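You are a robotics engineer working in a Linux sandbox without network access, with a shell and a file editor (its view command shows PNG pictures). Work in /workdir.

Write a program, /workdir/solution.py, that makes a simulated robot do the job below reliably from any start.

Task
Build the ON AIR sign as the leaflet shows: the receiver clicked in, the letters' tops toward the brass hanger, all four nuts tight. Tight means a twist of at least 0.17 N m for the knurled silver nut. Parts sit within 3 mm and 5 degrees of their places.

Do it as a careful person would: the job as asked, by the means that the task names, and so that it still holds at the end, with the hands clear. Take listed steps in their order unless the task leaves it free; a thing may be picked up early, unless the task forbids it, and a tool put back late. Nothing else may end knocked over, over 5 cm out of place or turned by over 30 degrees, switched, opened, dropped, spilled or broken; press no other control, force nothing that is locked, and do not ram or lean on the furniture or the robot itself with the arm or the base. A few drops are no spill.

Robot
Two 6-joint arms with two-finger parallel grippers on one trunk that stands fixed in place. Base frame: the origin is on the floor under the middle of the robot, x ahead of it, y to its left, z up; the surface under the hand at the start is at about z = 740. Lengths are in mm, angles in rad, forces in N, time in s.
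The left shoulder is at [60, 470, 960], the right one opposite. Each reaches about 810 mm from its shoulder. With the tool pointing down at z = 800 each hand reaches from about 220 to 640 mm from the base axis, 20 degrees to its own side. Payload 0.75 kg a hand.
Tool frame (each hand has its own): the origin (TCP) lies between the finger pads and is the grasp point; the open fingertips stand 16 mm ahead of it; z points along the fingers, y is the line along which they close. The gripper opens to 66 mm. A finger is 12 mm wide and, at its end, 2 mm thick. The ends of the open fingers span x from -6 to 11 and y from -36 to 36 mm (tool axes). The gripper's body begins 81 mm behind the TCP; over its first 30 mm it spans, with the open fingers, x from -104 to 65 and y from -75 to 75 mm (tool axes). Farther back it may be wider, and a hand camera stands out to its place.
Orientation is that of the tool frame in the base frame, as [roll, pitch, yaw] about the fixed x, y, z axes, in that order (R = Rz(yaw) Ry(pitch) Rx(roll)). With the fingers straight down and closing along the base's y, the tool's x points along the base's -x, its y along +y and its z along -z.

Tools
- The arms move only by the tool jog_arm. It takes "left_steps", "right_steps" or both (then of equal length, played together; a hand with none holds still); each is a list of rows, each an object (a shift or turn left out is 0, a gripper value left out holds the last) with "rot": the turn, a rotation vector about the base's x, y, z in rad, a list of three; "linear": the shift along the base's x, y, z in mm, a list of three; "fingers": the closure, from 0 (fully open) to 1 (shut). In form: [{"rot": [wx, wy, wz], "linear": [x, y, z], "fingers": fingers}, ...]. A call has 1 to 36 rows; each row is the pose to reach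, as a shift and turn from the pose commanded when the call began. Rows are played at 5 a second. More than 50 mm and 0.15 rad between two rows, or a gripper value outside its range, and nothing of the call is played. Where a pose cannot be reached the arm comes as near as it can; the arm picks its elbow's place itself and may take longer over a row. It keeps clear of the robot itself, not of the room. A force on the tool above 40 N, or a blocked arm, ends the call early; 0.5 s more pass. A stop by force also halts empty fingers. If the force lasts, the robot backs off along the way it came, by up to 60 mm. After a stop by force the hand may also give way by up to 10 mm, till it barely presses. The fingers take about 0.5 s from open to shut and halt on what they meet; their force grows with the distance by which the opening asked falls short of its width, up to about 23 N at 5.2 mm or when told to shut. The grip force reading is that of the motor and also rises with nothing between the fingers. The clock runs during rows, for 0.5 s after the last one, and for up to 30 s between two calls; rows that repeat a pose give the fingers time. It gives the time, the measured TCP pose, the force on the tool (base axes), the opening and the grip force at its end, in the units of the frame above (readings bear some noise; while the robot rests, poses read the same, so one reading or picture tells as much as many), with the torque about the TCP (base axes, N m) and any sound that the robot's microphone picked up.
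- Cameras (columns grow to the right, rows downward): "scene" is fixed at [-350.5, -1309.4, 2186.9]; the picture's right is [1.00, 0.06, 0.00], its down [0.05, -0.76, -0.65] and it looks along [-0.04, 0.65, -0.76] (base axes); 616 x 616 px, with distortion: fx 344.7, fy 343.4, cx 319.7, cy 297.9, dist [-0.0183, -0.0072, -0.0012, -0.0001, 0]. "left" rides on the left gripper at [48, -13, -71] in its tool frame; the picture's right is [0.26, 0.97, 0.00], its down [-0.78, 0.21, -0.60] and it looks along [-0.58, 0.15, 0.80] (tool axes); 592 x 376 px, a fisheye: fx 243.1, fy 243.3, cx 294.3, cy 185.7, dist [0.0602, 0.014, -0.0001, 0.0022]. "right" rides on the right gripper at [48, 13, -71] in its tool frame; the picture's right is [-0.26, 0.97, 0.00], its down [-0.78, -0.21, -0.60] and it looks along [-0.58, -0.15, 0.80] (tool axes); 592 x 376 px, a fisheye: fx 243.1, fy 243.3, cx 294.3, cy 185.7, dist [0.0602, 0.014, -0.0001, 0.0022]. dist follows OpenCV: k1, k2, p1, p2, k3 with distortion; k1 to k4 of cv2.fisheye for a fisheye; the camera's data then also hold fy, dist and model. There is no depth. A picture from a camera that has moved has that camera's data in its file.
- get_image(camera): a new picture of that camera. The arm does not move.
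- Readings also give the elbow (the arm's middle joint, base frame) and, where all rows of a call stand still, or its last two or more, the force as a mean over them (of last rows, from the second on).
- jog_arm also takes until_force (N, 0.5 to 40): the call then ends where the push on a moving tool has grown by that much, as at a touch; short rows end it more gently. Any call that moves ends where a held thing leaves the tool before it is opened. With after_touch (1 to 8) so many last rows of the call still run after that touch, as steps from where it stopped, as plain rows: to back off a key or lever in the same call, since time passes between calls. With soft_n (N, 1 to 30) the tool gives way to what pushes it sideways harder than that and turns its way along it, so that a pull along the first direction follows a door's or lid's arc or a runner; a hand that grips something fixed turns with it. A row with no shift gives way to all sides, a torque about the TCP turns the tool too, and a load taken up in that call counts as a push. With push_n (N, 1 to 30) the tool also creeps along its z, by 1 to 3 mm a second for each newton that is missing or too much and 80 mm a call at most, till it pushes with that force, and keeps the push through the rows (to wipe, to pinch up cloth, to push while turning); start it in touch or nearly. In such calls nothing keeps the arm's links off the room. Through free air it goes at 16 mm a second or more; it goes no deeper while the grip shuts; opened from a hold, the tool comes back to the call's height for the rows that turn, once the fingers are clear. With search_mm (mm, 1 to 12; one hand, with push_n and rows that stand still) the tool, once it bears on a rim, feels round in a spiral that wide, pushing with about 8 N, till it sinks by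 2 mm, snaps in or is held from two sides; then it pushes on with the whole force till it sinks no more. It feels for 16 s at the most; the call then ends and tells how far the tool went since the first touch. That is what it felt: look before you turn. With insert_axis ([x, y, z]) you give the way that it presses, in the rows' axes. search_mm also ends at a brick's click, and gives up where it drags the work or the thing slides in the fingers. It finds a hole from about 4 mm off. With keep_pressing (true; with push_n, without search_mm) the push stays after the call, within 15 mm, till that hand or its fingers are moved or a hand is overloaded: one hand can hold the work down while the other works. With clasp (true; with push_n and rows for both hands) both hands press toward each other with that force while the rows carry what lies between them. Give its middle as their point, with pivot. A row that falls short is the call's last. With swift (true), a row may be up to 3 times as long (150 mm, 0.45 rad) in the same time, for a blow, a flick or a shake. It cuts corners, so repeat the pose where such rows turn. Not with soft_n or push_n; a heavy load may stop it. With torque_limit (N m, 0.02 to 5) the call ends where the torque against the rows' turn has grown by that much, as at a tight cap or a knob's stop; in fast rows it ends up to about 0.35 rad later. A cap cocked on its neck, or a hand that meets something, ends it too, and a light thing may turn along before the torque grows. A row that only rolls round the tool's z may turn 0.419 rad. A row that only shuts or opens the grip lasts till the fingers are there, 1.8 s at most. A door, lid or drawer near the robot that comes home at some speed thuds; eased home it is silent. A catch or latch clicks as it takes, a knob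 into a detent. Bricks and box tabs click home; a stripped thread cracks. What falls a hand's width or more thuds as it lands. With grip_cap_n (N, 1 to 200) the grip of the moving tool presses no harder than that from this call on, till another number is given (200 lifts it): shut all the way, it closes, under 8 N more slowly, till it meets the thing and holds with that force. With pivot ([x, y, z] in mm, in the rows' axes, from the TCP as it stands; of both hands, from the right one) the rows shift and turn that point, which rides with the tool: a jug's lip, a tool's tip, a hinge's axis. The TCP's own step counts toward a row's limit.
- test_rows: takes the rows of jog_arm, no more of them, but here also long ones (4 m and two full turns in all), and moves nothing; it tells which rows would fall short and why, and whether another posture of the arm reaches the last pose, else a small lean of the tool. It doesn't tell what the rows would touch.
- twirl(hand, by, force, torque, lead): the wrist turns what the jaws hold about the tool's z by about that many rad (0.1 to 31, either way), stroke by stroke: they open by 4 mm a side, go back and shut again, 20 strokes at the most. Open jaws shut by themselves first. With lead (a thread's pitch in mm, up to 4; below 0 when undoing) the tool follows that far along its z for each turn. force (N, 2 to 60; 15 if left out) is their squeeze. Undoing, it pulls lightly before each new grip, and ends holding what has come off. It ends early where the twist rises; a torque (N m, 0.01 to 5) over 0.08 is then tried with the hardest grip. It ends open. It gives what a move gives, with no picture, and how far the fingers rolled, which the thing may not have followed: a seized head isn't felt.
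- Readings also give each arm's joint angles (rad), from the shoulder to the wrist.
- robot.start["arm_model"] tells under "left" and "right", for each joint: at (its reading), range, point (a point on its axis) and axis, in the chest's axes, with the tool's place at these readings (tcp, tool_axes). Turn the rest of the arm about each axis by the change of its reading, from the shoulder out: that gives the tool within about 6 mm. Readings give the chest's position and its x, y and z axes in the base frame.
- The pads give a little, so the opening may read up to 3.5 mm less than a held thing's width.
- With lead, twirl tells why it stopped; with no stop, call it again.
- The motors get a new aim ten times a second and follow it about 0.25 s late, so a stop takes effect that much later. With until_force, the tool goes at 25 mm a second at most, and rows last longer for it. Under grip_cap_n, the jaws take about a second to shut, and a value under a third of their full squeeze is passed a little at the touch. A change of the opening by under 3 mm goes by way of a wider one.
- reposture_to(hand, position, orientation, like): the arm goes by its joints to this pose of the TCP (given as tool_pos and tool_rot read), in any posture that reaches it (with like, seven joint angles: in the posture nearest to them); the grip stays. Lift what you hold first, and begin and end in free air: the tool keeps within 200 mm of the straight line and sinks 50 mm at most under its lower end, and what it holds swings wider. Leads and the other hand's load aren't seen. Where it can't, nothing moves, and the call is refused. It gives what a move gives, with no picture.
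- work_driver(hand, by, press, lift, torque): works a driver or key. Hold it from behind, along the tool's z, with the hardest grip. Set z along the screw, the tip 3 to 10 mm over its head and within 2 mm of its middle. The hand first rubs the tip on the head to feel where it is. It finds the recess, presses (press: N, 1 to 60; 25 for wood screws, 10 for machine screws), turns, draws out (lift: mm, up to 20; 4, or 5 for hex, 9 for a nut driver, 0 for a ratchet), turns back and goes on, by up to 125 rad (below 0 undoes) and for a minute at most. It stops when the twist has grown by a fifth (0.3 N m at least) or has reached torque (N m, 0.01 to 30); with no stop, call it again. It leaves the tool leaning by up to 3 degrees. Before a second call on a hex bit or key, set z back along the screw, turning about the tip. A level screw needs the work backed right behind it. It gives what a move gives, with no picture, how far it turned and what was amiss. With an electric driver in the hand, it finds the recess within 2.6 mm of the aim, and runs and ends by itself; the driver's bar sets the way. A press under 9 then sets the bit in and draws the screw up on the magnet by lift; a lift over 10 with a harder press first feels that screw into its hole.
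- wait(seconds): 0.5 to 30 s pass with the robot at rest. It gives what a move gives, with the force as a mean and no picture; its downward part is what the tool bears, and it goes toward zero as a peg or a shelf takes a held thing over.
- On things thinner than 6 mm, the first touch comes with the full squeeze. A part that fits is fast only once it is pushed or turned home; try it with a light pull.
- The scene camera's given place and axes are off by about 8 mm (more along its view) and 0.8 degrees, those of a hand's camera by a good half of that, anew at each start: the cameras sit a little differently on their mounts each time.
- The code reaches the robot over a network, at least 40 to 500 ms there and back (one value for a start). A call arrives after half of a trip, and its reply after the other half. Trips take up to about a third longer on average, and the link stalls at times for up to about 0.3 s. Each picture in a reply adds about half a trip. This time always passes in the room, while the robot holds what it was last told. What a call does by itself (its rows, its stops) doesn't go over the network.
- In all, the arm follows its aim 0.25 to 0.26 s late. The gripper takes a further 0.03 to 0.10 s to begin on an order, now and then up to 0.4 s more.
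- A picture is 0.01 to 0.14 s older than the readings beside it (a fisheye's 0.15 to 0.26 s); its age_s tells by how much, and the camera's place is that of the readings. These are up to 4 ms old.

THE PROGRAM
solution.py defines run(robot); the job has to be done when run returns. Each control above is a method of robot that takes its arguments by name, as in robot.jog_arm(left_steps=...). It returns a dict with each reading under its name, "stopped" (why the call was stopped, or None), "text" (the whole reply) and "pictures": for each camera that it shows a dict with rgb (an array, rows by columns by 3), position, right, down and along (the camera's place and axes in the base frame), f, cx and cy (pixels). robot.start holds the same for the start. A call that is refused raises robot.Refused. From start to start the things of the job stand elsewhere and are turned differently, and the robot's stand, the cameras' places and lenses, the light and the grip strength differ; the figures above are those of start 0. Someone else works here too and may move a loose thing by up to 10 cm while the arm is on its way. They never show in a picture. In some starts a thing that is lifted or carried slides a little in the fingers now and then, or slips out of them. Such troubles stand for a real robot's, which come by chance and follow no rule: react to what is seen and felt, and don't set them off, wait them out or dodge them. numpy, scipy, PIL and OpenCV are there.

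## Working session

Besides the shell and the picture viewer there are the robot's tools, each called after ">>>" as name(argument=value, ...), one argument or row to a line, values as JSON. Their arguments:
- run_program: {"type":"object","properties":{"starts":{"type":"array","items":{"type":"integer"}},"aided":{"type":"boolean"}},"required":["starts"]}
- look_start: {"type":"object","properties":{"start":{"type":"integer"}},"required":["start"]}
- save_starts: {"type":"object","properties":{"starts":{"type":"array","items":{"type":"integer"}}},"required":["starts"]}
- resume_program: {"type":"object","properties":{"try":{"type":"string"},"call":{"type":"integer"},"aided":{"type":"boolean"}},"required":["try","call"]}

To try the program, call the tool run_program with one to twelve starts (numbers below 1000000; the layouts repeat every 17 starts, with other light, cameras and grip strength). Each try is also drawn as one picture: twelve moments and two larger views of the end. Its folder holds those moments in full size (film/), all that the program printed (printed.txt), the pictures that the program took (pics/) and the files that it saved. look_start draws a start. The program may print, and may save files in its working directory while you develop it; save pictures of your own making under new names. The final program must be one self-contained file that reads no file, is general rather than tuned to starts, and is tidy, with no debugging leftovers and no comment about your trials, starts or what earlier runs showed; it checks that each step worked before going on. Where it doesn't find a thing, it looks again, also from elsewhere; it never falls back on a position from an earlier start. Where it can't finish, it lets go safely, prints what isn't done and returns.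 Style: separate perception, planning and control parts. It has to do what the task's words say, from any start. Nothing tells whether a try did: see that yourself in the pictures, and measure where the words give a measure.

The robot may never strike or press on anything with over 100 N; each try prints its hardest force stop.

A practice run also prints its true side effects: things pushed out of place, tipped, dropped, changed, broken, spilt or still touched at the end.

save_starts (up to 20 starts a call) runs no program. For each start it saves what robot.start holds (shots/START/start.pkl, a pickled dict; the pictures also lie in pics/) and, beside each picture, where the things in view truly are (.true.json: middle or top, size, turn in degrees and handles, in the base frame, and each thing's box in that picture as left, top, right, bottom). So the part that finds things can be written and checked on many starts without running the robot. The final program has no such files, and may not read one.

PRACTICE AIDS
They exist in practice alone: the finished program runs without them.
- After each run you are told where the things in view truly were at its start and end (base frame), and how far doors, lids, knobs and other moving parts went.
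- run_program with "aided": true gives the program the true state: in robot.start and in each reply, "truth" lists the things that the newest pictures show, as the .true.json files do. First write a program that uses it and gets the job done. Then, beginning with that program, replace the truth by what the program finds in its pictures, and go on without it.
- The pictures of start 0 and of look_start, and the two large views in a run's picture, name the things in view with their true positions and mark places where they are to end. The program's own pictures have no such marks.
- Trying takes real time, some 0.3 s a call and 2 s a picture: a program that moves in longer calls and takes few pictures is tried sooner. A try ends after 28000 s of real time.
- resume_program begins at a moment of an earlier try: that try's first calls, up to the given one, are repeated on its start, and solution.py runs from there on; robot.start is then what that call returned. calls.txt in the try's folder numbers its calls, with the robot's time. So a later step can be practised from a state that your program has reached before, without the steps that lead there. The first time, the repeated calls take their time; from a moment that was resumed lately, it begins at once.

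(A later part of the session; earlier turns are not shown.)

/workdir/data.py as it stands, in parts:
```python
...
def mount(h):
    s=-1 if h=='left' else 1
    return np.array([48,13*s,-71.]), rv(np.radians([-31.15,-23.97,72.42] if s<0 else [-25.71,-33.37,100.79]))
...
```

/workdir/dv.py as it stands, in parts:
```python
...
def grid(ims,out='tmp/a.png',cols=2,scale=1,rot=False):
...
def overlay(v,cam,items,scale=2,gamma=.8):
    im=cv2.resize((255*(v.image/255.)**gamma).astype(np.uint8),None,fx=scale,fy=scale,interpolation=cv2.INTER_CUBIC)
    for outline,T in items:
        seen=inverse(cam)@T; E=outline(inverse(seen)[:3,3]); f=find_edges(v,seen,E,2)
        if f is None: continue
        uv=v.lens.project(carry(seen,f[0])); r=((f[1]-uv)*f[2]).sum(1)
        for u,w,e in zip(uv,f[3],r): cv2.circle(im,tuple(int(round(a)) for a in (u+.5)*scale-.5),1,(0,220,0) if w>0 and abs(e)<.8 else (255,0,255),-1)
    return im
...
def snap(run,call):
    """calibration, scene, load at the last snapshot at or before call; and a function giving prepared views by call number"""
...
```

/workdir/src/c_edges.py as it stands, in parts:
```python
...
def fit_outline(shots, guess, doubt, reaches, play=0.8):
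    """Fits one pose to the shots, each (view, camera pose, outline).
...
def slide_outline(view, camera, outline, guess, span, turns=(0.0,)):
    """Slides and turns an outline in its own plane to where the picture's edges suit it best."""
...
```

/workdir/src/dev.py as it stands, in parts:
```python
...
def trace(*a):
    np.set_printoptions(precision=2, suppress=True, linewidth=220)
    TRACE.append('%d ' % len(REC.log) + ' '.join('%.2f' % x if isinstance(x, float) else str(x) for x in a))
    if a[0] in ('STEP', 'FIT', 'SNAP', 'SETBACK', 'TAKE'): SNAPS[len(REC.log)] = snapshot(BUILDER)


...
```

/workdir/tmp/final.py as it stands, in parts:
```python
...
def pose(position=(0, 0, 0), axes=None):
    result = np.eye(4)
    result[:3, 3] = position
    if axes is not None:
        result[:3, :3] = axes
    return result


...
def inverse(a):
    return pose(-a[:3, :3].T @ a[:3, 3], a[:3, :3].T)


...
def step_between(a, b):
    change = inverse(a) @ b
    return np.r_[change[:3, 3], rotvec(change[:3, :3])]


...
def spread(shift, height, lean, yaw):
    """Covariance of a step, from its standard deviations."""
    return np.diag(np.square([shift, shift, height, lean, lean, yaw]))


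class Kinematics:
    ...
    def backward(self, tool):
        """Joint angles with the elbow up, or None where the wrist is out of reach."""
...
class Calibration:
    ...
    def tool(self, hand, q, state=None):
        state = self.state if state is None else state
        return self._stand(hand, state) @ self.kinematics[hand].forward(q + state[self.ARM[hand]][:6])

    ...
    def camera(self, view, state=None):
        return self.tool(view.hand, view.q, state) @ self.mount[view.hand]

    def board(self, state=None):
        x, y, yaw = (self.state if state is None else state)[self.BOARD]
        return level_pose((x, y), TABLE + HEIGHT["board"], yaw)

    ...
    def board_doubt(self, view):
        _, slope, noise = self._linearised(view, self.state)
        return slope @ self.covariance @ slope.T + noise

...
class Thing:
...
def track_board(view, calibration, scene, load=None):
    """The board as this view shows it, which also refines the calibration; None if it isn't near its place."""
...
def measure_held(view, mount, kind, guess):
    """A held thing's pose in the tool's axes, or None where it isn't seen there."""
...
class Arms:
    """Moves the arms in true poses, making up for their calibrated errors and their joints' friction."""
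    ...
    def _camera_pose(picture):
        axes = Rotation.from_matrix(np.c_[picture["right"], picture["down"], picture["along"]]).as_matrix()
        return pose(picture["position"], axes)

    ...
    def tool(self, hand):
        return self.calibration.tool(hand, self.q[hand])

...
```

View /workdir/runs/024_start517/film.png

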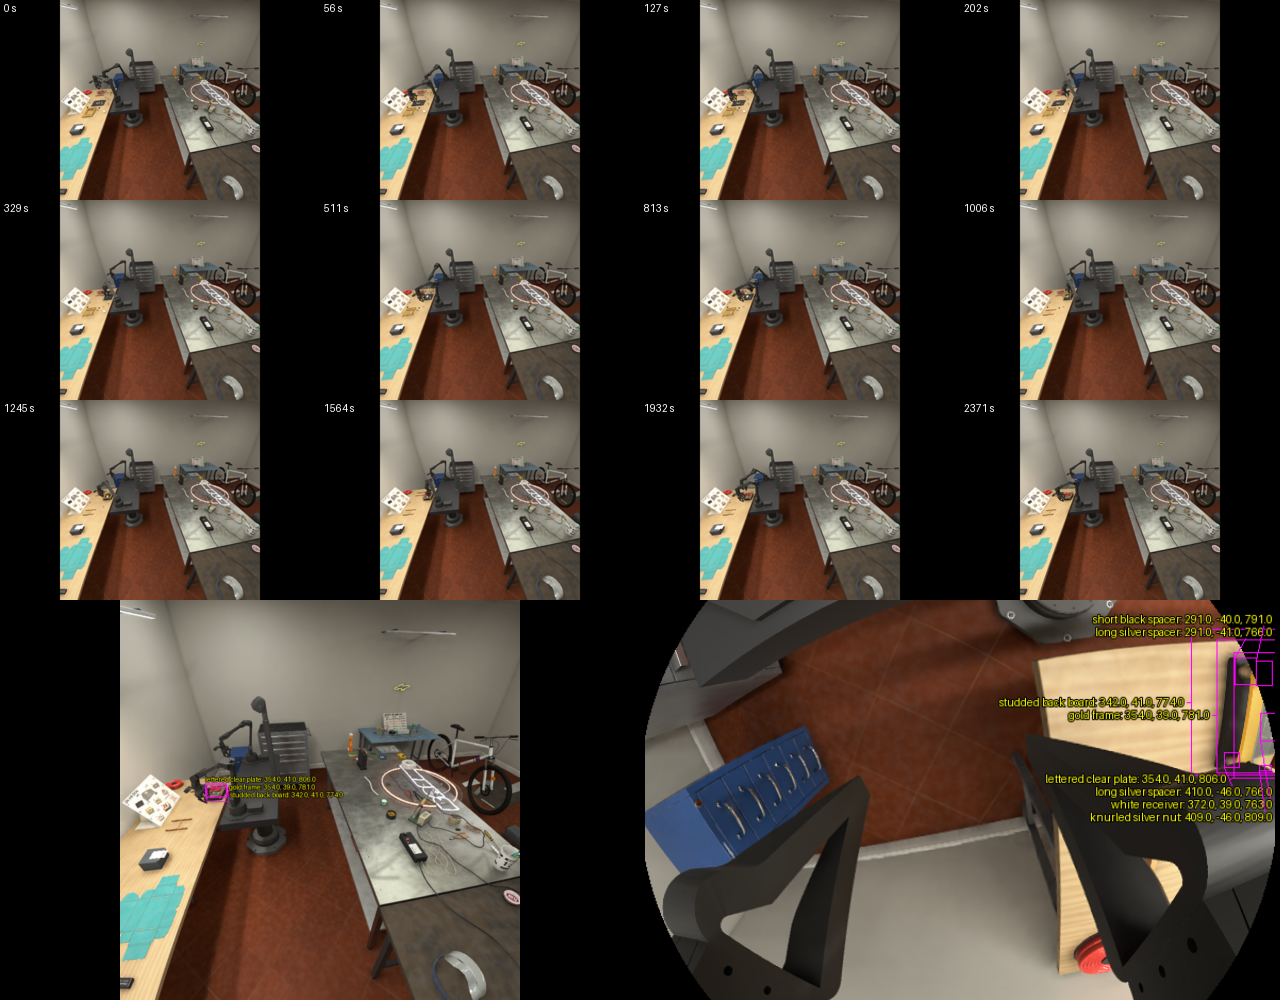

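```bash
cd /workdir && cat > t71.py <<'P'
import sys,glob,re
for f in sorted(glob.glob(f'runs/{sys.argv[1]}_*/trace.txt')):
    last={};push={}
    for l in open(f):
        w=l.split()
        if len(w)>3 and w[1]=='stroke': last[w[2]]=float(w[4])
        if len(w)>3 and w[1]=='push': push[w[2]]=(float(w[3]),float(w[4]))
    print(f[5:17],[(k,last[k],push.get(k)) for k in sorted(last)])
P
python t71.py 024; sed -n '/1 FIT long\|FIT long/,/SETBACK the long/p' runs/024_start517/trace.txt | grep -E "aim|depths|jog|FIT|SETBACK" | tail -24 | cut -c1-190; sed -n 978,990p runs/024_start517/calls.txt | head -0; awk '$1>=984 && $1<=992' runs/024_start517/trace.txt | cut -c1-200
```

```text
024_start510 [('0', 38.36, (0.44, 23.8)), ('1', 38.51, (0.3, 24.1)), ('2', 38.18, (0.18, 23.8)), ('3', 38.13, (0.14, 23.8))]
024_start511 [('0', 38.64, (0.27, 23.8)), ('1', 39.16, (0.43, 24.1)), ('2', 37.76, (0.3, 23.8)), ('3', 38.07, (0.27, 23.8))]
024_start513 [('0', 38.27, (0.25, 24.1)), ('1', 37.99, (0.24, 24.1)), ('2', 38.14, (0.19, 23.7)), ('3', 38.75, (0.15, 23.7))]
024_start515 [('0', 38.31, (0.31, 24.0)), ('1', 38.05, (0.35, 24.0)), ('2', 38.07, (0.43, 23.5)), ('3', 38.15, (0.28, 23.8))]
024_start516 [('0', 38.13, (0.23, 23.7)), ('1', 38.42, (0.4, 23.7)), ('2', 38.52, (0.38, 23.7)), ('3', 39.37, (0.28, 23.7))]
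024_start517 [('0', 38.61, (0.22, 23.8)), ('1', 38.3, (0.18, 23.8)), ('2', 38.54, (0.27, 22.4)), ('3', 38.48, (0.07, 23.4))]
024_start519 [('0', 38.62, (0.19, 23.6)), ('1', 38.19, (0.08, 23.6)), ('2', 38.57, (0.15, 23.6)), ('3', 38.38, (0.15, 23.6))]
024_start520 [('0', 38.56, (0.2, 23.9)), ('1', 38.04, (0.46, 23.5)), ('2', 38.09, (0.23, 23.5)), ('3', 38.42, (0.4, 23.5))]
024_start521 [('0', 38.26, (0.24, 23.6)), ('1', 37.99, (0.43, 23.6)), ('2', 38.15, (0.35, 23.6)), ('3', 38.17, (0.32, 23.6))]
024_start522 [('0', 38.53, (0.23, 23.7)), ('1', 38.18, (0.45, 23.4)), ('2', 37.87, (0.48, 23.4)), ('3', 38.32, (0.19, 23.7))]
024_start523 [('0', 38.25, (0.3, 23.9)), ('1', 38.5, (0.19, 23.7)), ('2', 38.06, (0.35, 23.9)), ('3', 39.32, (0.51, 23.7))]
024_start524 [('0', 38.36, (0.48, 23.4)), ('1', 38.2, (0.43, 23.7)), ('2', 38.1, (0.48, 23.4)), ('3', 38.44, (0.32, 24.0))]
986 jog right {'torque_limit': 0.17} [406.17 -32.22 829.3 ] [4.7, 5.6, 3.7] 23.10 stopped in row 14 (right hand): the torque grew by the amount asked; the commanded pose is now the measured 
988 jog right {} [407.83 -25.8  829.37] [3.1, 4.6, 1.1] 0.00 stopped in row 4 (right hand): the held thing left the tool; the commanded pose is now the measured one
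988 SETBACK the right arm stopped in row 4 (right hand): the held thing left the tool t 2129.40
1028 FIT nut 3 left 494.25
1042 aim nut 1.60 h 1.6 [-0.07  0.36 -0.  ] yaw 1.25
1044 depths [-0.06] aside [-1.03  0.71] F [0.2, -0.2, 2.0]
1045 jog left {'torque_limit': 0.15} [409.22 120.25 825.41] [-1.3, 0.6, 0.8] 23.40 
1046 depths [0.75] aside [-0.89 -0.55] F [-1.3, 0.6, 0.8]
1063 jog left {'torque_limit': 0.2} [408.11 124.2  828.17] [-6.0, 7.2, 0.4] 34.60 
1064 jog left {'torque_limit': 0.17} [405.99 120.44 828.04] [-0.9, -0.7, -0.2] 23.40 
1066 jog left {'torque_limit': 0.2} [407.61 124.4  828.21] [-4.8, 5.5, -0.8] 34.60 
1067 jog left {'torque_limit': 0.17} [405.9  120.86 827.75] [-3.4, 2.6, -0.5] 23.40 
1069 jog left {'torque_limit': 0.2} [407.82 123.71 827.67] [-0.2, -0.5, -0.6] 34.60 
1070 jog left {'torque_limit': 0.17} [406.6  121.15 827.34] [1.7, -2.2, 1.2] 23.40 
1072 jog left {'torque_limit': 0.2} [408.02 124.32 827.26] [-2.0, 2.7, -0.6] 34.60 
1073 jog left {'torque_limit': 0.17} [406.3  121.36 826.22] [-2.7, 1.6, 0.1] 23.40 
1075 jog left {'torque_limit': 0.2} [408.52 123.91 827.55] [-0.5, 0.3, -1.7] 34.60 
1076 jog left {'torque_limit': 0.17} [406.09 122.24 826.97] [-1.9, 2.3, 0.7] 23.40 
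1078 jog left {'torque_limit': 0.2} [408.31 123.91 827.55] [3.0, -1.7, 0.1] 34.60 
1079 jog left {'torque_limit': 0.17} [406.38 122.83 826.88] [-0.3, 0.9, -0.1] 23.40 
1081 jog left {'torque_limit': 0.2} [408.3  124.89 827.38] [-1.1, 0.3, -1.2] 34.60 
1082 jog left {'torque_limit': 0.17} [410.26 124.28 826.96] [-0.2, 1.0, 0.2] 23.40 
1084 jog left {'torque_limit': 0.2} [406.81 123.8  827.39] [-3.9, 3.7, 0.1] 34.60 
1085 jog left {'torque_limit': 0.17} [410.82 120.59 827.16] [0.7, 0.3, -0.3] 23.40 stopped in row 30 (left hand): the torque grew by the amount asked; the commanded pose is now the measured 
985 jog right {'torque_limit': 0.2} [406.02 -37.46 828.67] [-6.4, -7.7, -0.3] 35.30 
986 jog right {'torque_limit': 0.17} [406.17 -32.22 829.3 ] [4.7, 5.6, 3.7] 23.10 stopped in row 14 (right hand): the torque grew by the amount asked; the commanded pose is now the measured one
986 stroke 2 0.11 38.54 [406.17 -32.22 829.3 ] 23.10 -0.25
987 push 2 0.27 22.40 33.00
988 jog right {} [407.83 -25.8  829.37] [3.1, 4.6, 1.1] 0.00 stopped in row 4 (right hand): the held thing left the tool; the commanded pose is now the measured one
988 SETBACK the right arm stopped in row 4 (right hand): the held thing left the tool t 2129.40
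991 moved right [408.25 -24.   850.  ] by 20.25 miss [1.34 1.67 1.47] [ 0.08 -0.3   0.02]
992 moved right [ 280. -400.  930.] by 436.73 miss [-1.64  1.06  2.32] [ 0.07 -0.27 -0.28]
```

```bash
cd /workdir && python - <<'P'
import glob,cv2,numpy as np
ims=[]
for s in (511,515,517,524):
    P=sorted(glob.glob(f'runs/024_start{s}/pics/*.png'),key=lambda p:int(p.split('/')[-1].split('_')[0]))
    ims.append(cv2.imread(P[-1])); print(P[-1])
cv2.imwrite('tmp/a.png',np.vstack([np.hstack(ims[:2]),np.hstack(ims[2:])]))
P
```

```text
runs/024_start511/pics/925_right.png
runs/024_start515/pics/1032_right.png
runs/024_start517/pics/1158_left.png
runs/024_start524/pics/893_left.png
```

View /workdir/tmp/a.png

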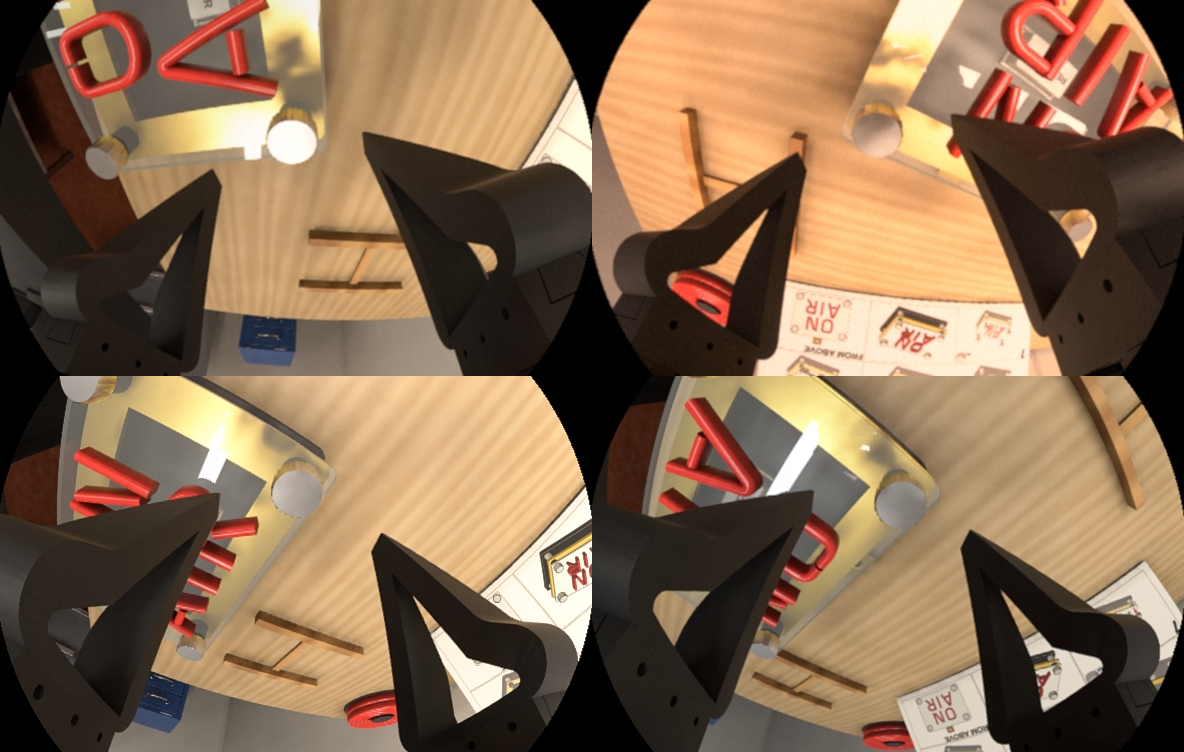

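```bash
cd /workdir && sed -n '/FIT nut 2/,/SETBACK/p' runs/024_start517/trace.txt | grep -v -E "held|nudge" | grep -E "stroke|push|board|aim|depths|RETURN|moved" | cut -c1-150 | tail -30; awk '$1>=993 && $1<=1000' runs/024_start517/trace.txt | grep board| cut -c1-150; cat t58.py
```

```text
900 depths [1.94] aside [ 1.49 -0.99] F [-0.9, -1.7, 0.4]
903 moved right [402.33 -40.26 850.  ] by 25.10 miss [-0.71 -2.04 -4.13] [ 0.02 -0.69 -0.  ]
905 board right 195 0.82 [0.85 0.23 0.07] [ 0.55 -0.12 -0.06]
905 RETURN nut 2 right
907 moved right [402.27 -35.07 870.85] by 1264.49 miss [-1.38 -1.33 -0.11] [ 0.24 -0.66  0.03]
908 board right 239 0.85 [-1.91 -1.84  0.05] [-0.43  0.18 -0.26]
909 moved right [403.06 -36.96 844.58] by 26.51 miss [-1.08 -1.77 -2.71] [-0.01 -0.13  0.05]
910 board right 182 0.85 [-0.42 -0.23  0.18] [-0.25  0.11 -0.26]
914 board right 187 0.86 [ 0.55 -0.57  0.22] [-0.35  0.02  0.01]
922 stroke 2 0.40 4.51 [403.67 -38.15 826.08] 23.80 0.15
925 stroke 2 0.40 6.38 [403.57 -38.35 826.07] 23.40 0.10
928 stroke 2 0.40 8.24 [403.17 -39.04 826.19] 23.80 0.10
931 stroke 2 0.40 10.11 [405.2  -37.44 827.83] 23.40 0.12
934 stroke 2 0.40 11.97 [405.11 -38.12 829.04] 23.40 0.12
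938 stroke 2 0.40 13.84 [405.2  -38.13 827.94] 24.10 0.08
941 stroke 2 0.40 15.70 [404.8  -38.52 828.45] 23.40 0.13
945 stroke 2 0.40 17.56 [404.77 -38.64 825.66] 24.10 0.13
948 stroke 2 0.40 19.43 [404.97 -38.93 825.46] 23.40 0.10
951 stroke 2 0.40 21.29 [404.55 -39.84 824.68] 23.80 0.15
954 stroke 2 0.40 23.16 [405.38 -38.93 827.05] 23.40 0.16
957 stroke 2 0.40 25.02 [405.57 -38.65 826.14] 23.80 0.14
960 stroke 2 0.40 26.90 [406.61 -38.13 829.2 ] 23.40 0.09
964 stroke 2 0.40 28.76 [405.48 -39.03 826.65] 23.80 0.09
967 stroke 2 0.40 30.63 [405.47 -39.44 826.84] 23.40 0.13
970 stroke 2 0.40 32.50 [405.69 -39.52 828.74] 23.80 0.08
974 stroke 2 0.40 34.36 [405.78 -39.14 827.53] 23.40 0.05
978 stroke 2 0.40 35.57 [406.   -38.58 827.57] 23.80 0.14
983 stroke 2 0.11 37.44 [409.82 -36.21 827.16] 23.40 0.16
986 stroke 2 0.11 38.54 [406.17 -32.22 829.3 ] 23.10 -0.25
987 push 2 0.27 22.40 33.00
994 board left 299 0.69 [-4.5  -1.5  -0.66] [-0.21  0.1  -2.34]
from dv import *
# per nut tightening: calls, heights, lateral wander, true nut angle at the end (aided)
def yaw_rel(r,stud):
    tr=r.get('truth') or []; bd=[t for t in tr if 'board' in t['name']]
    if not bd: return None
    y=np.radians(bd[0]['yaw']); B=level_pose(np.array(bd[0]['centre'])-rot_z(y)@[0,12,0],754,y); at=carry(B,np.r_[STUDS[stud],0])
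    nuts=[t for t in tr if 'nut' in t['name'] and t['centre'][2]>800 and norm(np.array(t['centre'][:2])-at[:2])<6]
    return nuts and (nuts[0]['yaw']-bd[0]['yaw'])
for run in sys.argv[1:]:
    st,log=pickle.load(open(f'runs/{run}/log.pkl','rb')); S=pickle.load(open(f'runs/{run}/snaps.pkl','rb'))
    L=open(f'runs/{run}/trace.txt').read().split('\n'); ks=sorted(S)
    rets=[(int(l.split()[0]),int(l.split()[3]),l.split()[4]) for l in L if ' RETURN nut' in l]
    for a,stud,hand in rets:
        b=min([k for k in ks if k>a]+[len(log)]); C=Calibration(); vars(C).update(S[max(k for k in ks if k<=a)]['cal']); o=[]; p0=None; far=0; zs=[]; n=0; ys=[]; pq=None
        for i in range(a,b):
            nm,k,r=log[i]
            if nm!='jog_arm' or hand+'_steps' not in k or 'refused' in r: continue
            q=np.array(r[hand+'_joint angles'])[[0,1,3,4,5,6]]; T=C.tool(hand,q); tip=carry(T,[3.5,0,FINGERTIP])
            rows=k[hand+'_steps']; f=rows[-1].get('fingers'); y=yaw_rel(r,stud)
            if p0 is None:
                if f==1: p0=tip; o.append('grip%.0f/%.0f'%(tip[2]-754,norm((tip-prev)[:2])))
            else:
                far=max(far,norm((tip-p0)[:2])); zs.append(tip[2]-754)
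                dy='' if y is None or y==[] or py is None or py==[] else '%+d'%wrapped(py-y,360)
                if f==1 and 'torque_limit' not in k and len(rows)>5: o.append('P%.0f%s turn%s M%.2f'%(norm((tip-prev)[:2]),'X' if r[hand+'_finger_gap']<15 else '',dy,r[hand+'_moment'][2])); 
                elif f is None and not o[-1].startswith('P'): o.append('c%.0f>%.0f/%.0f'%(prev[2]-754,tip[2]-754,norm((tip-prev)[:2])))
                elif 'torque_limit' in k:
                    n+=f==1
                    if r['stopped'] or r[hand+'_finger_gap']<15: o.append(('F' if f==1 else 'b')+('X' if r[hand+'_finger_gap']<15 else '')+'!')
                    if f<1 and dy and abs(int(dy))>3: o.append('b'+dy)
                elif o[-1].startswith('P') and f is not None: o.append('open'+dy+' final %s'%(y if y in (None,[]) else '%d'%wrapped(y,360))); break
            prev=tip; py=y
        print(run[-3:],stud,hand[0],'n',n,'far %.0f'%far,'z %.0f-%.0f'%(min(zs[:-2] or [0]),max(zs[:-2] or [0])),' '.join(o))
```

```bash
cd /workdir && python t58.py 021_start408 021_start409 021_start410 021_start412 021_start414 021_start416 2>&1 | cut -c1-170; python t71.py 021 | head -6
```

```text
408 3 r n 7 far 3 z 55-57 grip57/1 F! P1 turn+1 M0.30 open+0 final -32
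408 2 l n 20 far 3 z 56-57 grip57/0 F! P1 turn+5 M0.18 open+0 final -5
408 0 r n 8 far 4 z 53-56 grip52/0 F! P0 turn+3 M0.20 open+0 final -96
408 1 l n 8 far 2 z 54-57 grip55/1 F! P1 turn+8 M0.17 open+0 final 55
409 1 r n 9 far 2 z 56-57 grip57/1 F! P1 turn+12 M0.21 open+0 final 103
409 0 l n 8 far 3 z 55-56 grip56/0 F! P1 turn+11 M0.21 open+0 final -132
409 3 l n 8 far 5 z 55-57 grip56/1 F! P1 turn+9 M0.17 open+0 final -116
409 2 r n 23 far 3 z 53-57 grip56/0 F! F! P1 turn+4 M0.14 open+0 final 122
410 3 r n 7 far 3 z 57-58 grip58/1 F! P0 turn+2 M0.29 open+0 final 100
410 2 l n 20 far 4 z 53-55 grip54/0 F! P0 turn+4 M0.17 open+0 final 17
410 0 r n 8 far 2 z 56-58 grip57/1 F! P0 turn+2 M0.33 open+0 final 161
410 1 l n 8 far 1 z 54-55 grip55/1 F! P0 turn+3 M0.25 open+0 final -97
412 3 r n 7 far 3 z 57-58 grip58/0 F! P1 turn+14 M0.27 open+0 final -59
412 2 l n 20 far 3 z 54-56 grip56/0 F! P0 turn+9 M0.20 open+0 final -84
412 0 r n 8 far 4 z 56-58 grip57/0 F! P2 turn+7 M0.25 open+0 final -76
412 1 l n 7 far 5 z 51-54 grip53/1 c52>52/1 c51>52/1 c52>53/2 F! P0 turn+11 M0.24 open+0 final 164
414 2 l n 20 far 3 z 54-55 grip55/1 F! P1 turn+1 M0.22 open+0 final 123
414 3 r n 7 far 2 z 54-55 grip54/1 F! P1 turn+0 M0.28 open+0 final 93
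414 1 l n 8 far 3 z 55-56 grip56/1 F! P1 turn+0 M0.36 open+0 final -174
414 0 r n 9 far 13 z 55-56 grip55/0 F! P10X turn+0 M-0.05
416 2 l n 20 far 4 z 53-55 grip53/1 F! P0 turn+6 M0.23 open+0 final 159
416 3 r n 7 far 2 z 56-57 grip57/0 F! P1 turn+9 M0.17 open+0 final -130
416 1 l n 7 far 5 z 53-55 grip54/1 F! P1 turn+11 M0.23 open+0 final -149
416 0 r n 8 far 4 z 55-57 grip55/2 F! P1 turn+12 M0.41 open+0 final -118
021_start408 [('0', 38.72, (0.2, 23.7)), ('1', 38.38, (0.17, 24.1)), ('2', 38.6, (0.18, 23.7)), ('3', 38.46, (0.3, 23.7))]
021_start409 [('0', 38.53, (0.2, 23.8)), ('1', 43.19, (0.21, 23.8)), ('2', 37.45, (0.14, 23.8)), ('3', 38.54, (0.16, 23.8))]
021_start410 [('0', 38.42, (0.32, 23.6)), ('1', 38.58, (0.25, 23.8)), ('2', 38.23, (0.17, 23.8)), ('3', 38.18, (0.3, 23.8))]
021_start412 [('0', 37.89, (0.25, 23.5)), ('1', 38.16, (0.24, 24.1)), ('2', 38.28, (0.2, 23.8)), ('3', 38.08, (0.27, 23.8))]
021_start414 [('0', 39.32, None), ('1', 39.79, (0.35, 23.8)), ('2', 38.49, (0.21, 23.8)), ('3', 38.72, (0.29, 23.8))]
021_start416 [('0', 38.14, (0.42, 23.5)), ('1', 38.27, (0.23, 24.1)), ('2', 38.31, (0.22, 23.8)), ('3', 38.32, (0.18, 23.8))]
```

```bash
cd /workdir && n=$(grep -n "SETBACK the long" runs/024_start517/trace.txt | cut -d: -f1); head -$n runs/024_start517/trace.txt | tac | sed '/FIT long/q' | tac | grep -E "aim|depths|jog|FIT|SETBACK|board" | cut -c1-170 | awk '!/board/ || NR%3==0' | head -50; echo; grep -E "STEP short|parts|SETBACK|TAKE" runs/024_start520/trace.txt | cut -c1-230 | sed -n '1,60p' | grep -B3 -A8 "no short"
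```

```text
250 FIT long 1 right 481.35
254 board right 106 0.68 [ 2.26  0.84 -1.6 ] [ 0.03 -0.01  0.04]
261 aim long 1.30 h 4.2 [ 0.34  0.2  -0.  ] yaw 0.08
263 depths [-3.61] aside [ 0.8  -1.57] F [-1.3, -2.0, 9.4]
264 jog right {'push_n': 9, 'search_mm': 3, 'insert_axis': [0, 0, -1]} [284.59 -36.82 838.26] [2.6, 6.6, 8.9] 17.80 the right tool went since the first touch: [0.9, -2.5,
265 depths [-3.78] aside [1.74 0.75] F [2.6, 6.6, 8.9]
267 board right 120 0.68 [ 0.09 -0.05 -0.38] [-0.    0.11 -0.01]
275 board right 106 0.69 [0.03 0.14 0.1 ] [ 0.04 -0.01  0.02]
280 aim long 1.90 h 3.6 [-0.11 -0.26  0.  ] yaw 1.15
282 depths [-3.35] aside [ 0.55 -1.43] F [-1.4, -1.0, 9.8]
283 jog right {'push_n': 9, 'search_mm': 3, 'insert_axis': [0, 0, -1]} [284.81 -37.59 838.19] [2.8, 6.6, 8.8] 17.80 the right tool went since the first touch: [1.1, -2.7,
284 depths [-3.66] aside [1.96 1.17] F [2.8, 6.6, 8.8]
286 board right 112 0.62 [ 0.03 -0.13 -0.38] [-0.03  0.01 -0.05]
292 aim long 1.00 h 3.8 [ 0.36  0.29 -0.  ] yaw 0.41
294 depths [-3.93] aside [ 1.61 -1.59] F [-2.4, -2.9, 9.1]
295 jog right {'push_n': 9, 'search_mm': 4, 'insert_axis': [0, 0, -1]} [277.35 -16.31 798.43] [-0.4, 0.8, 0.4] 17.80 the right tool went since the first touch: [-6.8, 17.
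296 depths [36.77] aside [ -4.96 -21.28] F [-0.4, 0.8, 0.4]
298 board right 122 0.65 [-0.62 -0.42  0.18] [ 0.03  0.01 -0.01]
306 board right 107 0.65 [-0.2   0.18 -0.02] [-0.   -0.01 -0.  ]
306 aim long 1.30 h 3.8 [ 0.17 -0.21  0.  ] yaw 0.08
308 depths [-3.72] aside [ 1.06 -1.27] F [-4.0, -6.0, 8.1]
309 jog right {'push_n': 9, 'search_mm': 4, 'insert_axis': [0, 0, -1]} [272.04 -15.78 796.42] [1.5, 3.1, -0.2] 17.80 the right tool went since the first touch: [-12.3, 18
310 depths [39.09] aside [-11.51 -19.93] F [1.5, 3.1, -0.2]
317 board right 107 0.72 [ 0.27  0.2  -0.16] [0.03 0.06 0.03]
328 board right 107 0.67 [ 0.17  0.14 -0.37] [ 0.05 -0.04 -0.01]
328 aim long 1.90 h 3.8 [ 0.38 -0.35  0.  ] yaw 0.04
330 depths [-3.53] aside [ 1.17 -1.38] F [0.8, 1.9, 9.9]
331 jog right {'push_n': 9, 'search_mm': 5, 'insert_axis': [0, 0, -1]} [278.42 -14.5  795.21] [-0.3, 1.2, 0.4] 17.80 the right tool went since the first touch: [-6.5, 18.
332 depths [39.34] aside [ -4.6  -22.06] F [-0.3, 1.2, 0.4]
333 SETBACK the long silver spacer would not go into its place t 734.40

512 parts nut(269,175)0.2 nut(336,209)1.1 nut(356,-184)1.1 nut(597,-62)0.4
512 STEP short [1] t 850.30
553 parts nut(334,209)1.1 nut(267,175)1.0 nut(353,-185)0.9 nut(594,-62)0.2
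553 SETBACK no short black spacer was found t 918.90
555 STEP short [1] t 929.50
555 TAKE plate right [ 338.64 -333.26] lean 0.00 cost 0.23
572 STEP short [1] t 964.10
576 parts short(358,-284)0.8 nut(352,-187)0.4 nut(334,209)1.1 nut(267,175)1.0 nut(594,-62)0.2
576 STEP short [1] t 972.60
576 TAKE short right [ 358.17 -284.86] lean 0.45 cost 0.67
594 STEP short [1] t 1008.10
594 TAKE short left [447.63  62.98] lean 0.00 cost 1.24
```

```bash
cd /workdir && awk '$1>=238 && $1<=264' runs/024_start517/trace.txt | grep -v nudge | cut -c1-170; cat > t72.py <<'P'
from dv import *
run='024_start517'
C,sc,load,view=snap(run,250); h='right'; ims=[]
for c in (250,252,261,263):
    try: v=view(c)
    except KeyError: continue
    held=measure_held(v,C.mount[h],'long',load[h].pose); print(c,held[:3,3],load[h].pose[:3,3])
    over=Thing('long',inverse(C.board())@C.tool(h,v.q)@held)
    b=track_board(v,C,sc,Thing('long',held))
    ims.append(overlay(v,C.camera(v),[(functools.partial(held_round_outline,kind='long'),C.tool(h,v.q)@held),(functools.partial(sign_outline,scene=sc,load=over),b if b is not None else C.board())],scale=2))
grid([ims[0][100:650,250:950],ims[2][100:650,250:950]])
P
python t72.py
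```

```text
238 moved left [280. 400. 930.] by 1010.40 miss [-0.19  3.12  1.08] [-0.25  0.13  0.18]
239 moved right [ 297.87 -161.22  836.35] by 267.34 miss [ 0.14  1.1  -2.33] [0.02 0.02 0.01]
240 part long 50 1.00 [0.16 3.9  0.3 ]
240 newcomers
241 moved right [ 298.03 -157.32  801.35] by 32.95 miss [-1.44  0.02 -1.57] [-0.07  0.31 -0.04]
242 part long 50 1.00 [-0.2   0.34  0.26]
243 moved right [ 297.83 -156.98  766.35] by 33.36 miss [ 1.24  0.31 -1.23] [-0.13  0.19 -0.09]
244 part long 50 1.00 [-0.51  0.23  0.56]
247 part long 50 1.00 [0.2  0.18 0.57]
248 grip long 17.80 19.00
249 moved right [ 297.66 -157.55  807.53] by 40.00 miss [ 0.28 -0.6  -0.35] [ 0.16  0.11 -0.02]
250 held long 43 1.00 [ 1.54 -0.15  1.77] [0.36 0.14 0.76] [-0.  0.  0.]
250 FIT long 1 right 481.35
251 moved right [286.11 -46.04 855.77] by 795.02 miss [-0.65 -0.57  0.69] [-0.51 -0.21 -0.2 ]
252 held long 43 0.91 [ 1.79 -0.07  1.3 ] [-0.23 -0.12  0.48] [ 0. -0.  0.]
252 board right 124 0.63 [ 9.74  1.78 -0.9 ] [-0.03 -0.2   0.17]
253 moved right [284.07 -37.17 839.65] by 20.01 miss [ 0.65  0.64 -1.4 ] [-0.03 -0.22 -0.07]
254 held long 43 0.98 [ 1.81 -0.06  1.25] [-0.03 -0.01  0.05] [ 0. -0. -0.]
254 board right 106 0.68 [ 2.26  0.84 -1.6 ] [ 0.03 -0.01  0.04]
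258 held long 43 0.95 [ 1.79 -0.07  1.28] [ 0.02  0.   -0.03] [ 0. -0. -0.]
258 board right 106 0.68 [ 0.03  0.25 -0.53] [ 0.08 -0.01  0.04]
261 held long 43 0.95 [ 1.79 -0.07  1.27] [-0.    0.    0.01] [ 0. -0. -0.]
261 board right 106 0.68 [ 0.22  0.28 -0.65] [ 0.03 -0.04  0.  ]
261 aim long 1.30 h 4.2 [ 0.34  0.2  -0.  ] yaw 0.08
263 held long 43 0.95 [ 1.77 -0.2   1.16] [ 0.11 -0.08  0.11] [0. 0. 0.]
263 board right 107 0.68 [ 0.23  0.22 -0.38] [0.01 0.05 0.04]
263 depths [-3.61] aside [ 0.8  -1.57] F [-1.3, -2.0, 9.4]
264 jog right {'push_n': 9, 'search_mm': 3, 'insert_axis': [0, 0, -1]} [284.59 -36.82 838.26] [2.6, 6.6, 8.9] 17.80 the right tool went since the first touch: [0.9, -2.5,
250 [ 1.59 -0.14  1.68] [ 1.54 -0.15  1.77]
252 [ 1.79 -0.07  1.3 ] [ 1.54 -0.15  1.77]
261 [ 1.74 -0.08  1.35] [ 1.54 -0.15  1.77]
263 [ 1.48 -0.26  1.55] [ 1.54 -0.15  1.77]
```

View /workdir/tmp/a.png

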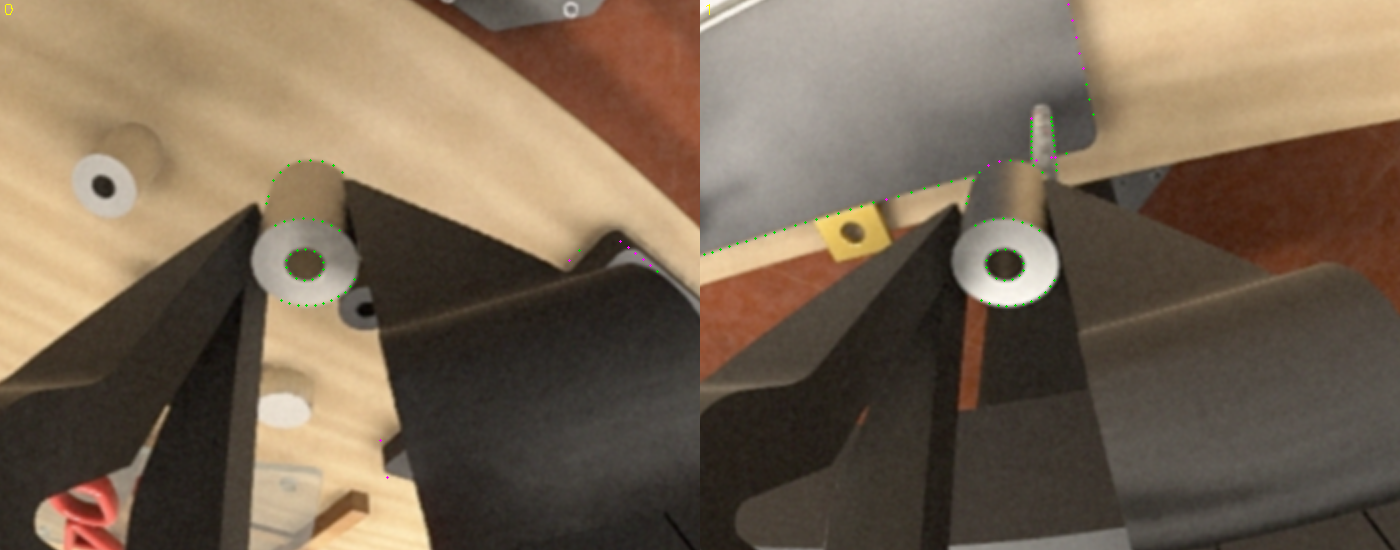

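```bash
cd /workdir && awk '($1>=225 && $1<=237) || ($1>=333 && $1<=346)' runs/024_start517/trace.txt | grep -E "board|FIT|STEP|SETB" | cut -c1-170; cat > t72.py <<'P'
from dv import *
import copy
run='024_start517'
C,sc,load,view=snap(run,250); h='right'; ims=[]
C2=snap(run,333)[0]; C3=snap(run,345)[0]
print(C.state[24:],C2.state[24:],C3.state[24:]); print(C.state[12:24],C2.state[12:24],C3.state[12:24],sep='\n')
v=view(252); held=load[h].pose
over=Thing('long',inverse(C.board())@C.tool(h,v.q)@held)
O=functools.partial(sign_outline,scene=sc,load=over)
ims.append(overlay(v,C.camera(v),[(O,C.board())],scale=2))
G=globals(); G['trace']=print
b=track_board(v,C,sc,Thing('long',held))
ims.append(overlay(v,C.camera(v),[(O,b)],scale=2))
grid([i[0:450,:] for i in ims],cols=1)
P
python t72.py
```

```text
228 board left 118 0.84 [-0.59 -0.1   0.06] [0.04 0.35 0.  ]
230 board left 103 0.67 [-0.2  -0.28  0.24] [0.11 0.22 0.05]
232 board left 105 0.68 [ 0.18 -0.09  0.24] [0.01 0.29 0.11]
237 board left 146 0.83 [0.04 0.   0.37] [ 0.21  0.18 -0.1 ]
237 STEP long [1, 2, 3] t 498.70
333 SETBACK the long silver spacer would not go into its place t 734.40
344 board left 170 0.81 [-10.18  -1.41  -0.63] [-0.08 -0.05 -0.28]
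344 STEP long [1, 2, 3] t 761.90
[346.94  37.91   1.57] [345.09  50.1    1.58] [346.57  39.82   1.57]
[-0.   -0.    0.    0.02  0.02  0.06  0.08 -0.01  0.41 -0.   -0.   -0.  ]
[-0.    0.   -0.01  0.02  0.02  0.06  0.05  0.1   0.31  0.   -0.   -0.  ]
[-0.    0.   -0.    0.02  0.02  0.06  0.06  0.06  0.43 -0.   -0.   -0.  ]
```

View /workdir/tmp/a.png

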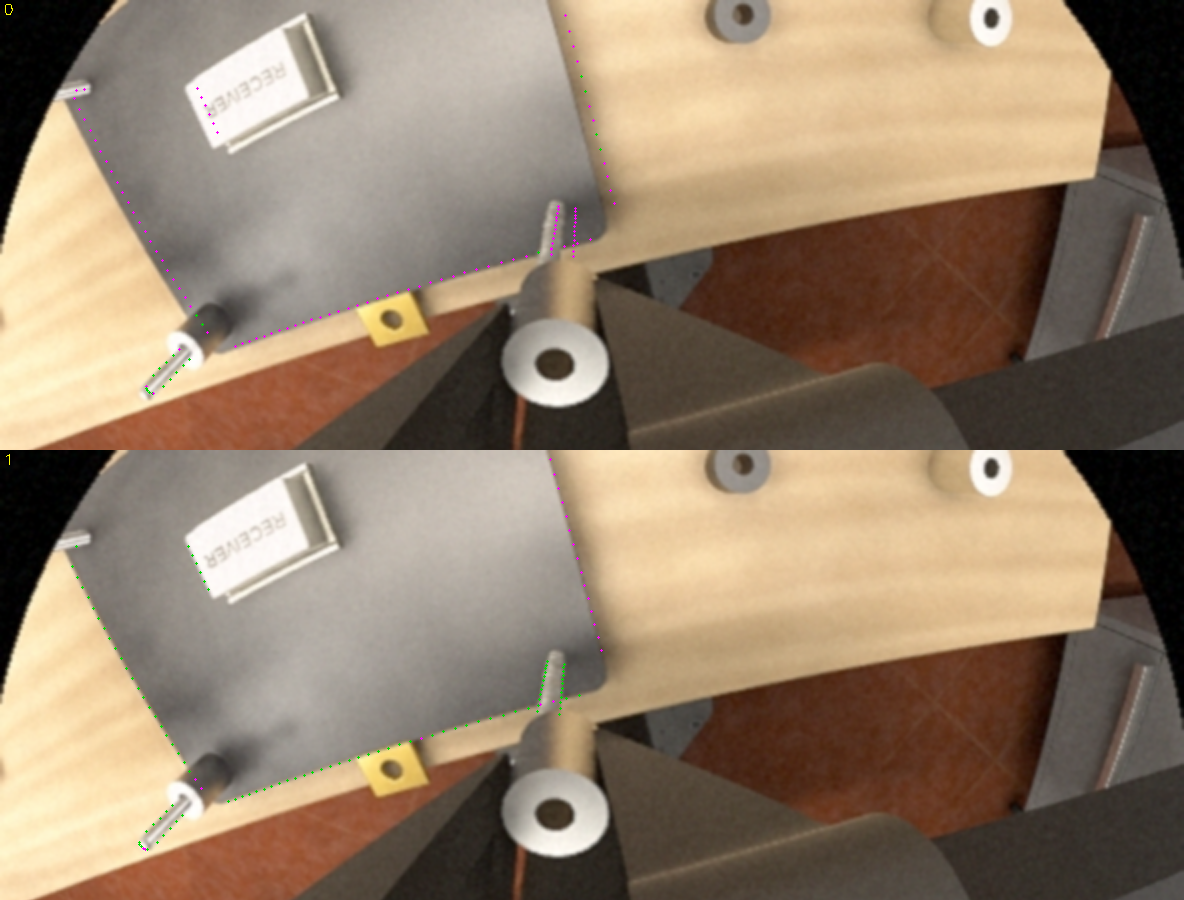

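```bash
cd /workdir && cat > t72.py <<'P'
import dv
from dv import *
import copy
run='024_start517'
S=pickle.load(open(f'runs/{run}/snaps.pkl','rb')); st,log=pickle.load(open(f'runs/{run}/log.pkl','rb'))
C,sc,load,view=snap(run,250); h='right'; ims=[]
v=view(252); print(v.q); v.q=C.kinematics[h].backward(Arms._camera_pose(log[251][2]['pictures'][h])@inverse(S[250]['arms']['nominal_mount'][h])); print(v.q)
held=measure_held(v,C.mount[h],'long',load[h].pose)
camera,guess=C.camera(v),C.board()
over=Thing('long',inverse(guess)@C.tool(h,v.q)@held)
O=functools.partial(sign_outline,scene=sc,load=over)
doubt=2*C.board_doubt(v)+spread(1.5,0.1,0.001,0.015); print(np.sqrt(np.diag(doubt)))
def show(n,f): d=step_between(guess,f.pose); print(n,f.shown,f.agreeing,'%.2f'%f.share,d[:3],np.degrees(d[3:])); ims.append(overlay(v,camera,[(O,f.pose)],scale=2))
show('direct',fit_outline([(v,camera,O)],guess,doubt,(5,3,2,2),.8))
for span,turn in ((8,.06),(22,.2)):
    s=slide_outline(v,camera,O,guess,span,np.linspace(-turn,turn,7)); print(step_between(guess,s))
    show(span,fit_outline([(v,camera,O)],s,doubt,(5,3,2,2),.8))
show('wide',fit_outline([(v,camera,O)],guess,doubt+spread(2,2,.02,.02),(8,5,3,2,2),.8))
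grid([i[0:450,:700] for i in ims],cols=2)
P
python t72.py
```

```text
[ 1.09  0.56  1.44 -0.03  1.13 -2.13]
[ 1.09  0.56  1.44 -0.03  1.13 -2.12]
[3.29 3.06 2.71 0.01 0.01 0.02]
direct 123 59 0.48 [0.15 0.03 2.77] [ 0.66 -0.1   0.18]
[7.92 0.99 0.   0.   0.   0.  ]
8 124 78 0.63 [ 9.74  1.78 -0.9 ] [-0.03 -0.2   0.17]
[7.86 1.57 0.   0.   0.   0.  ]
22 124 79 0.64 [ 9.76  1.79 -0.93] [-0.03 -0.21  0.17]
wide 120 86 0.72 [-0.67 -0.16  4.63] [-0.4  -1.94 -0.5 ]
```

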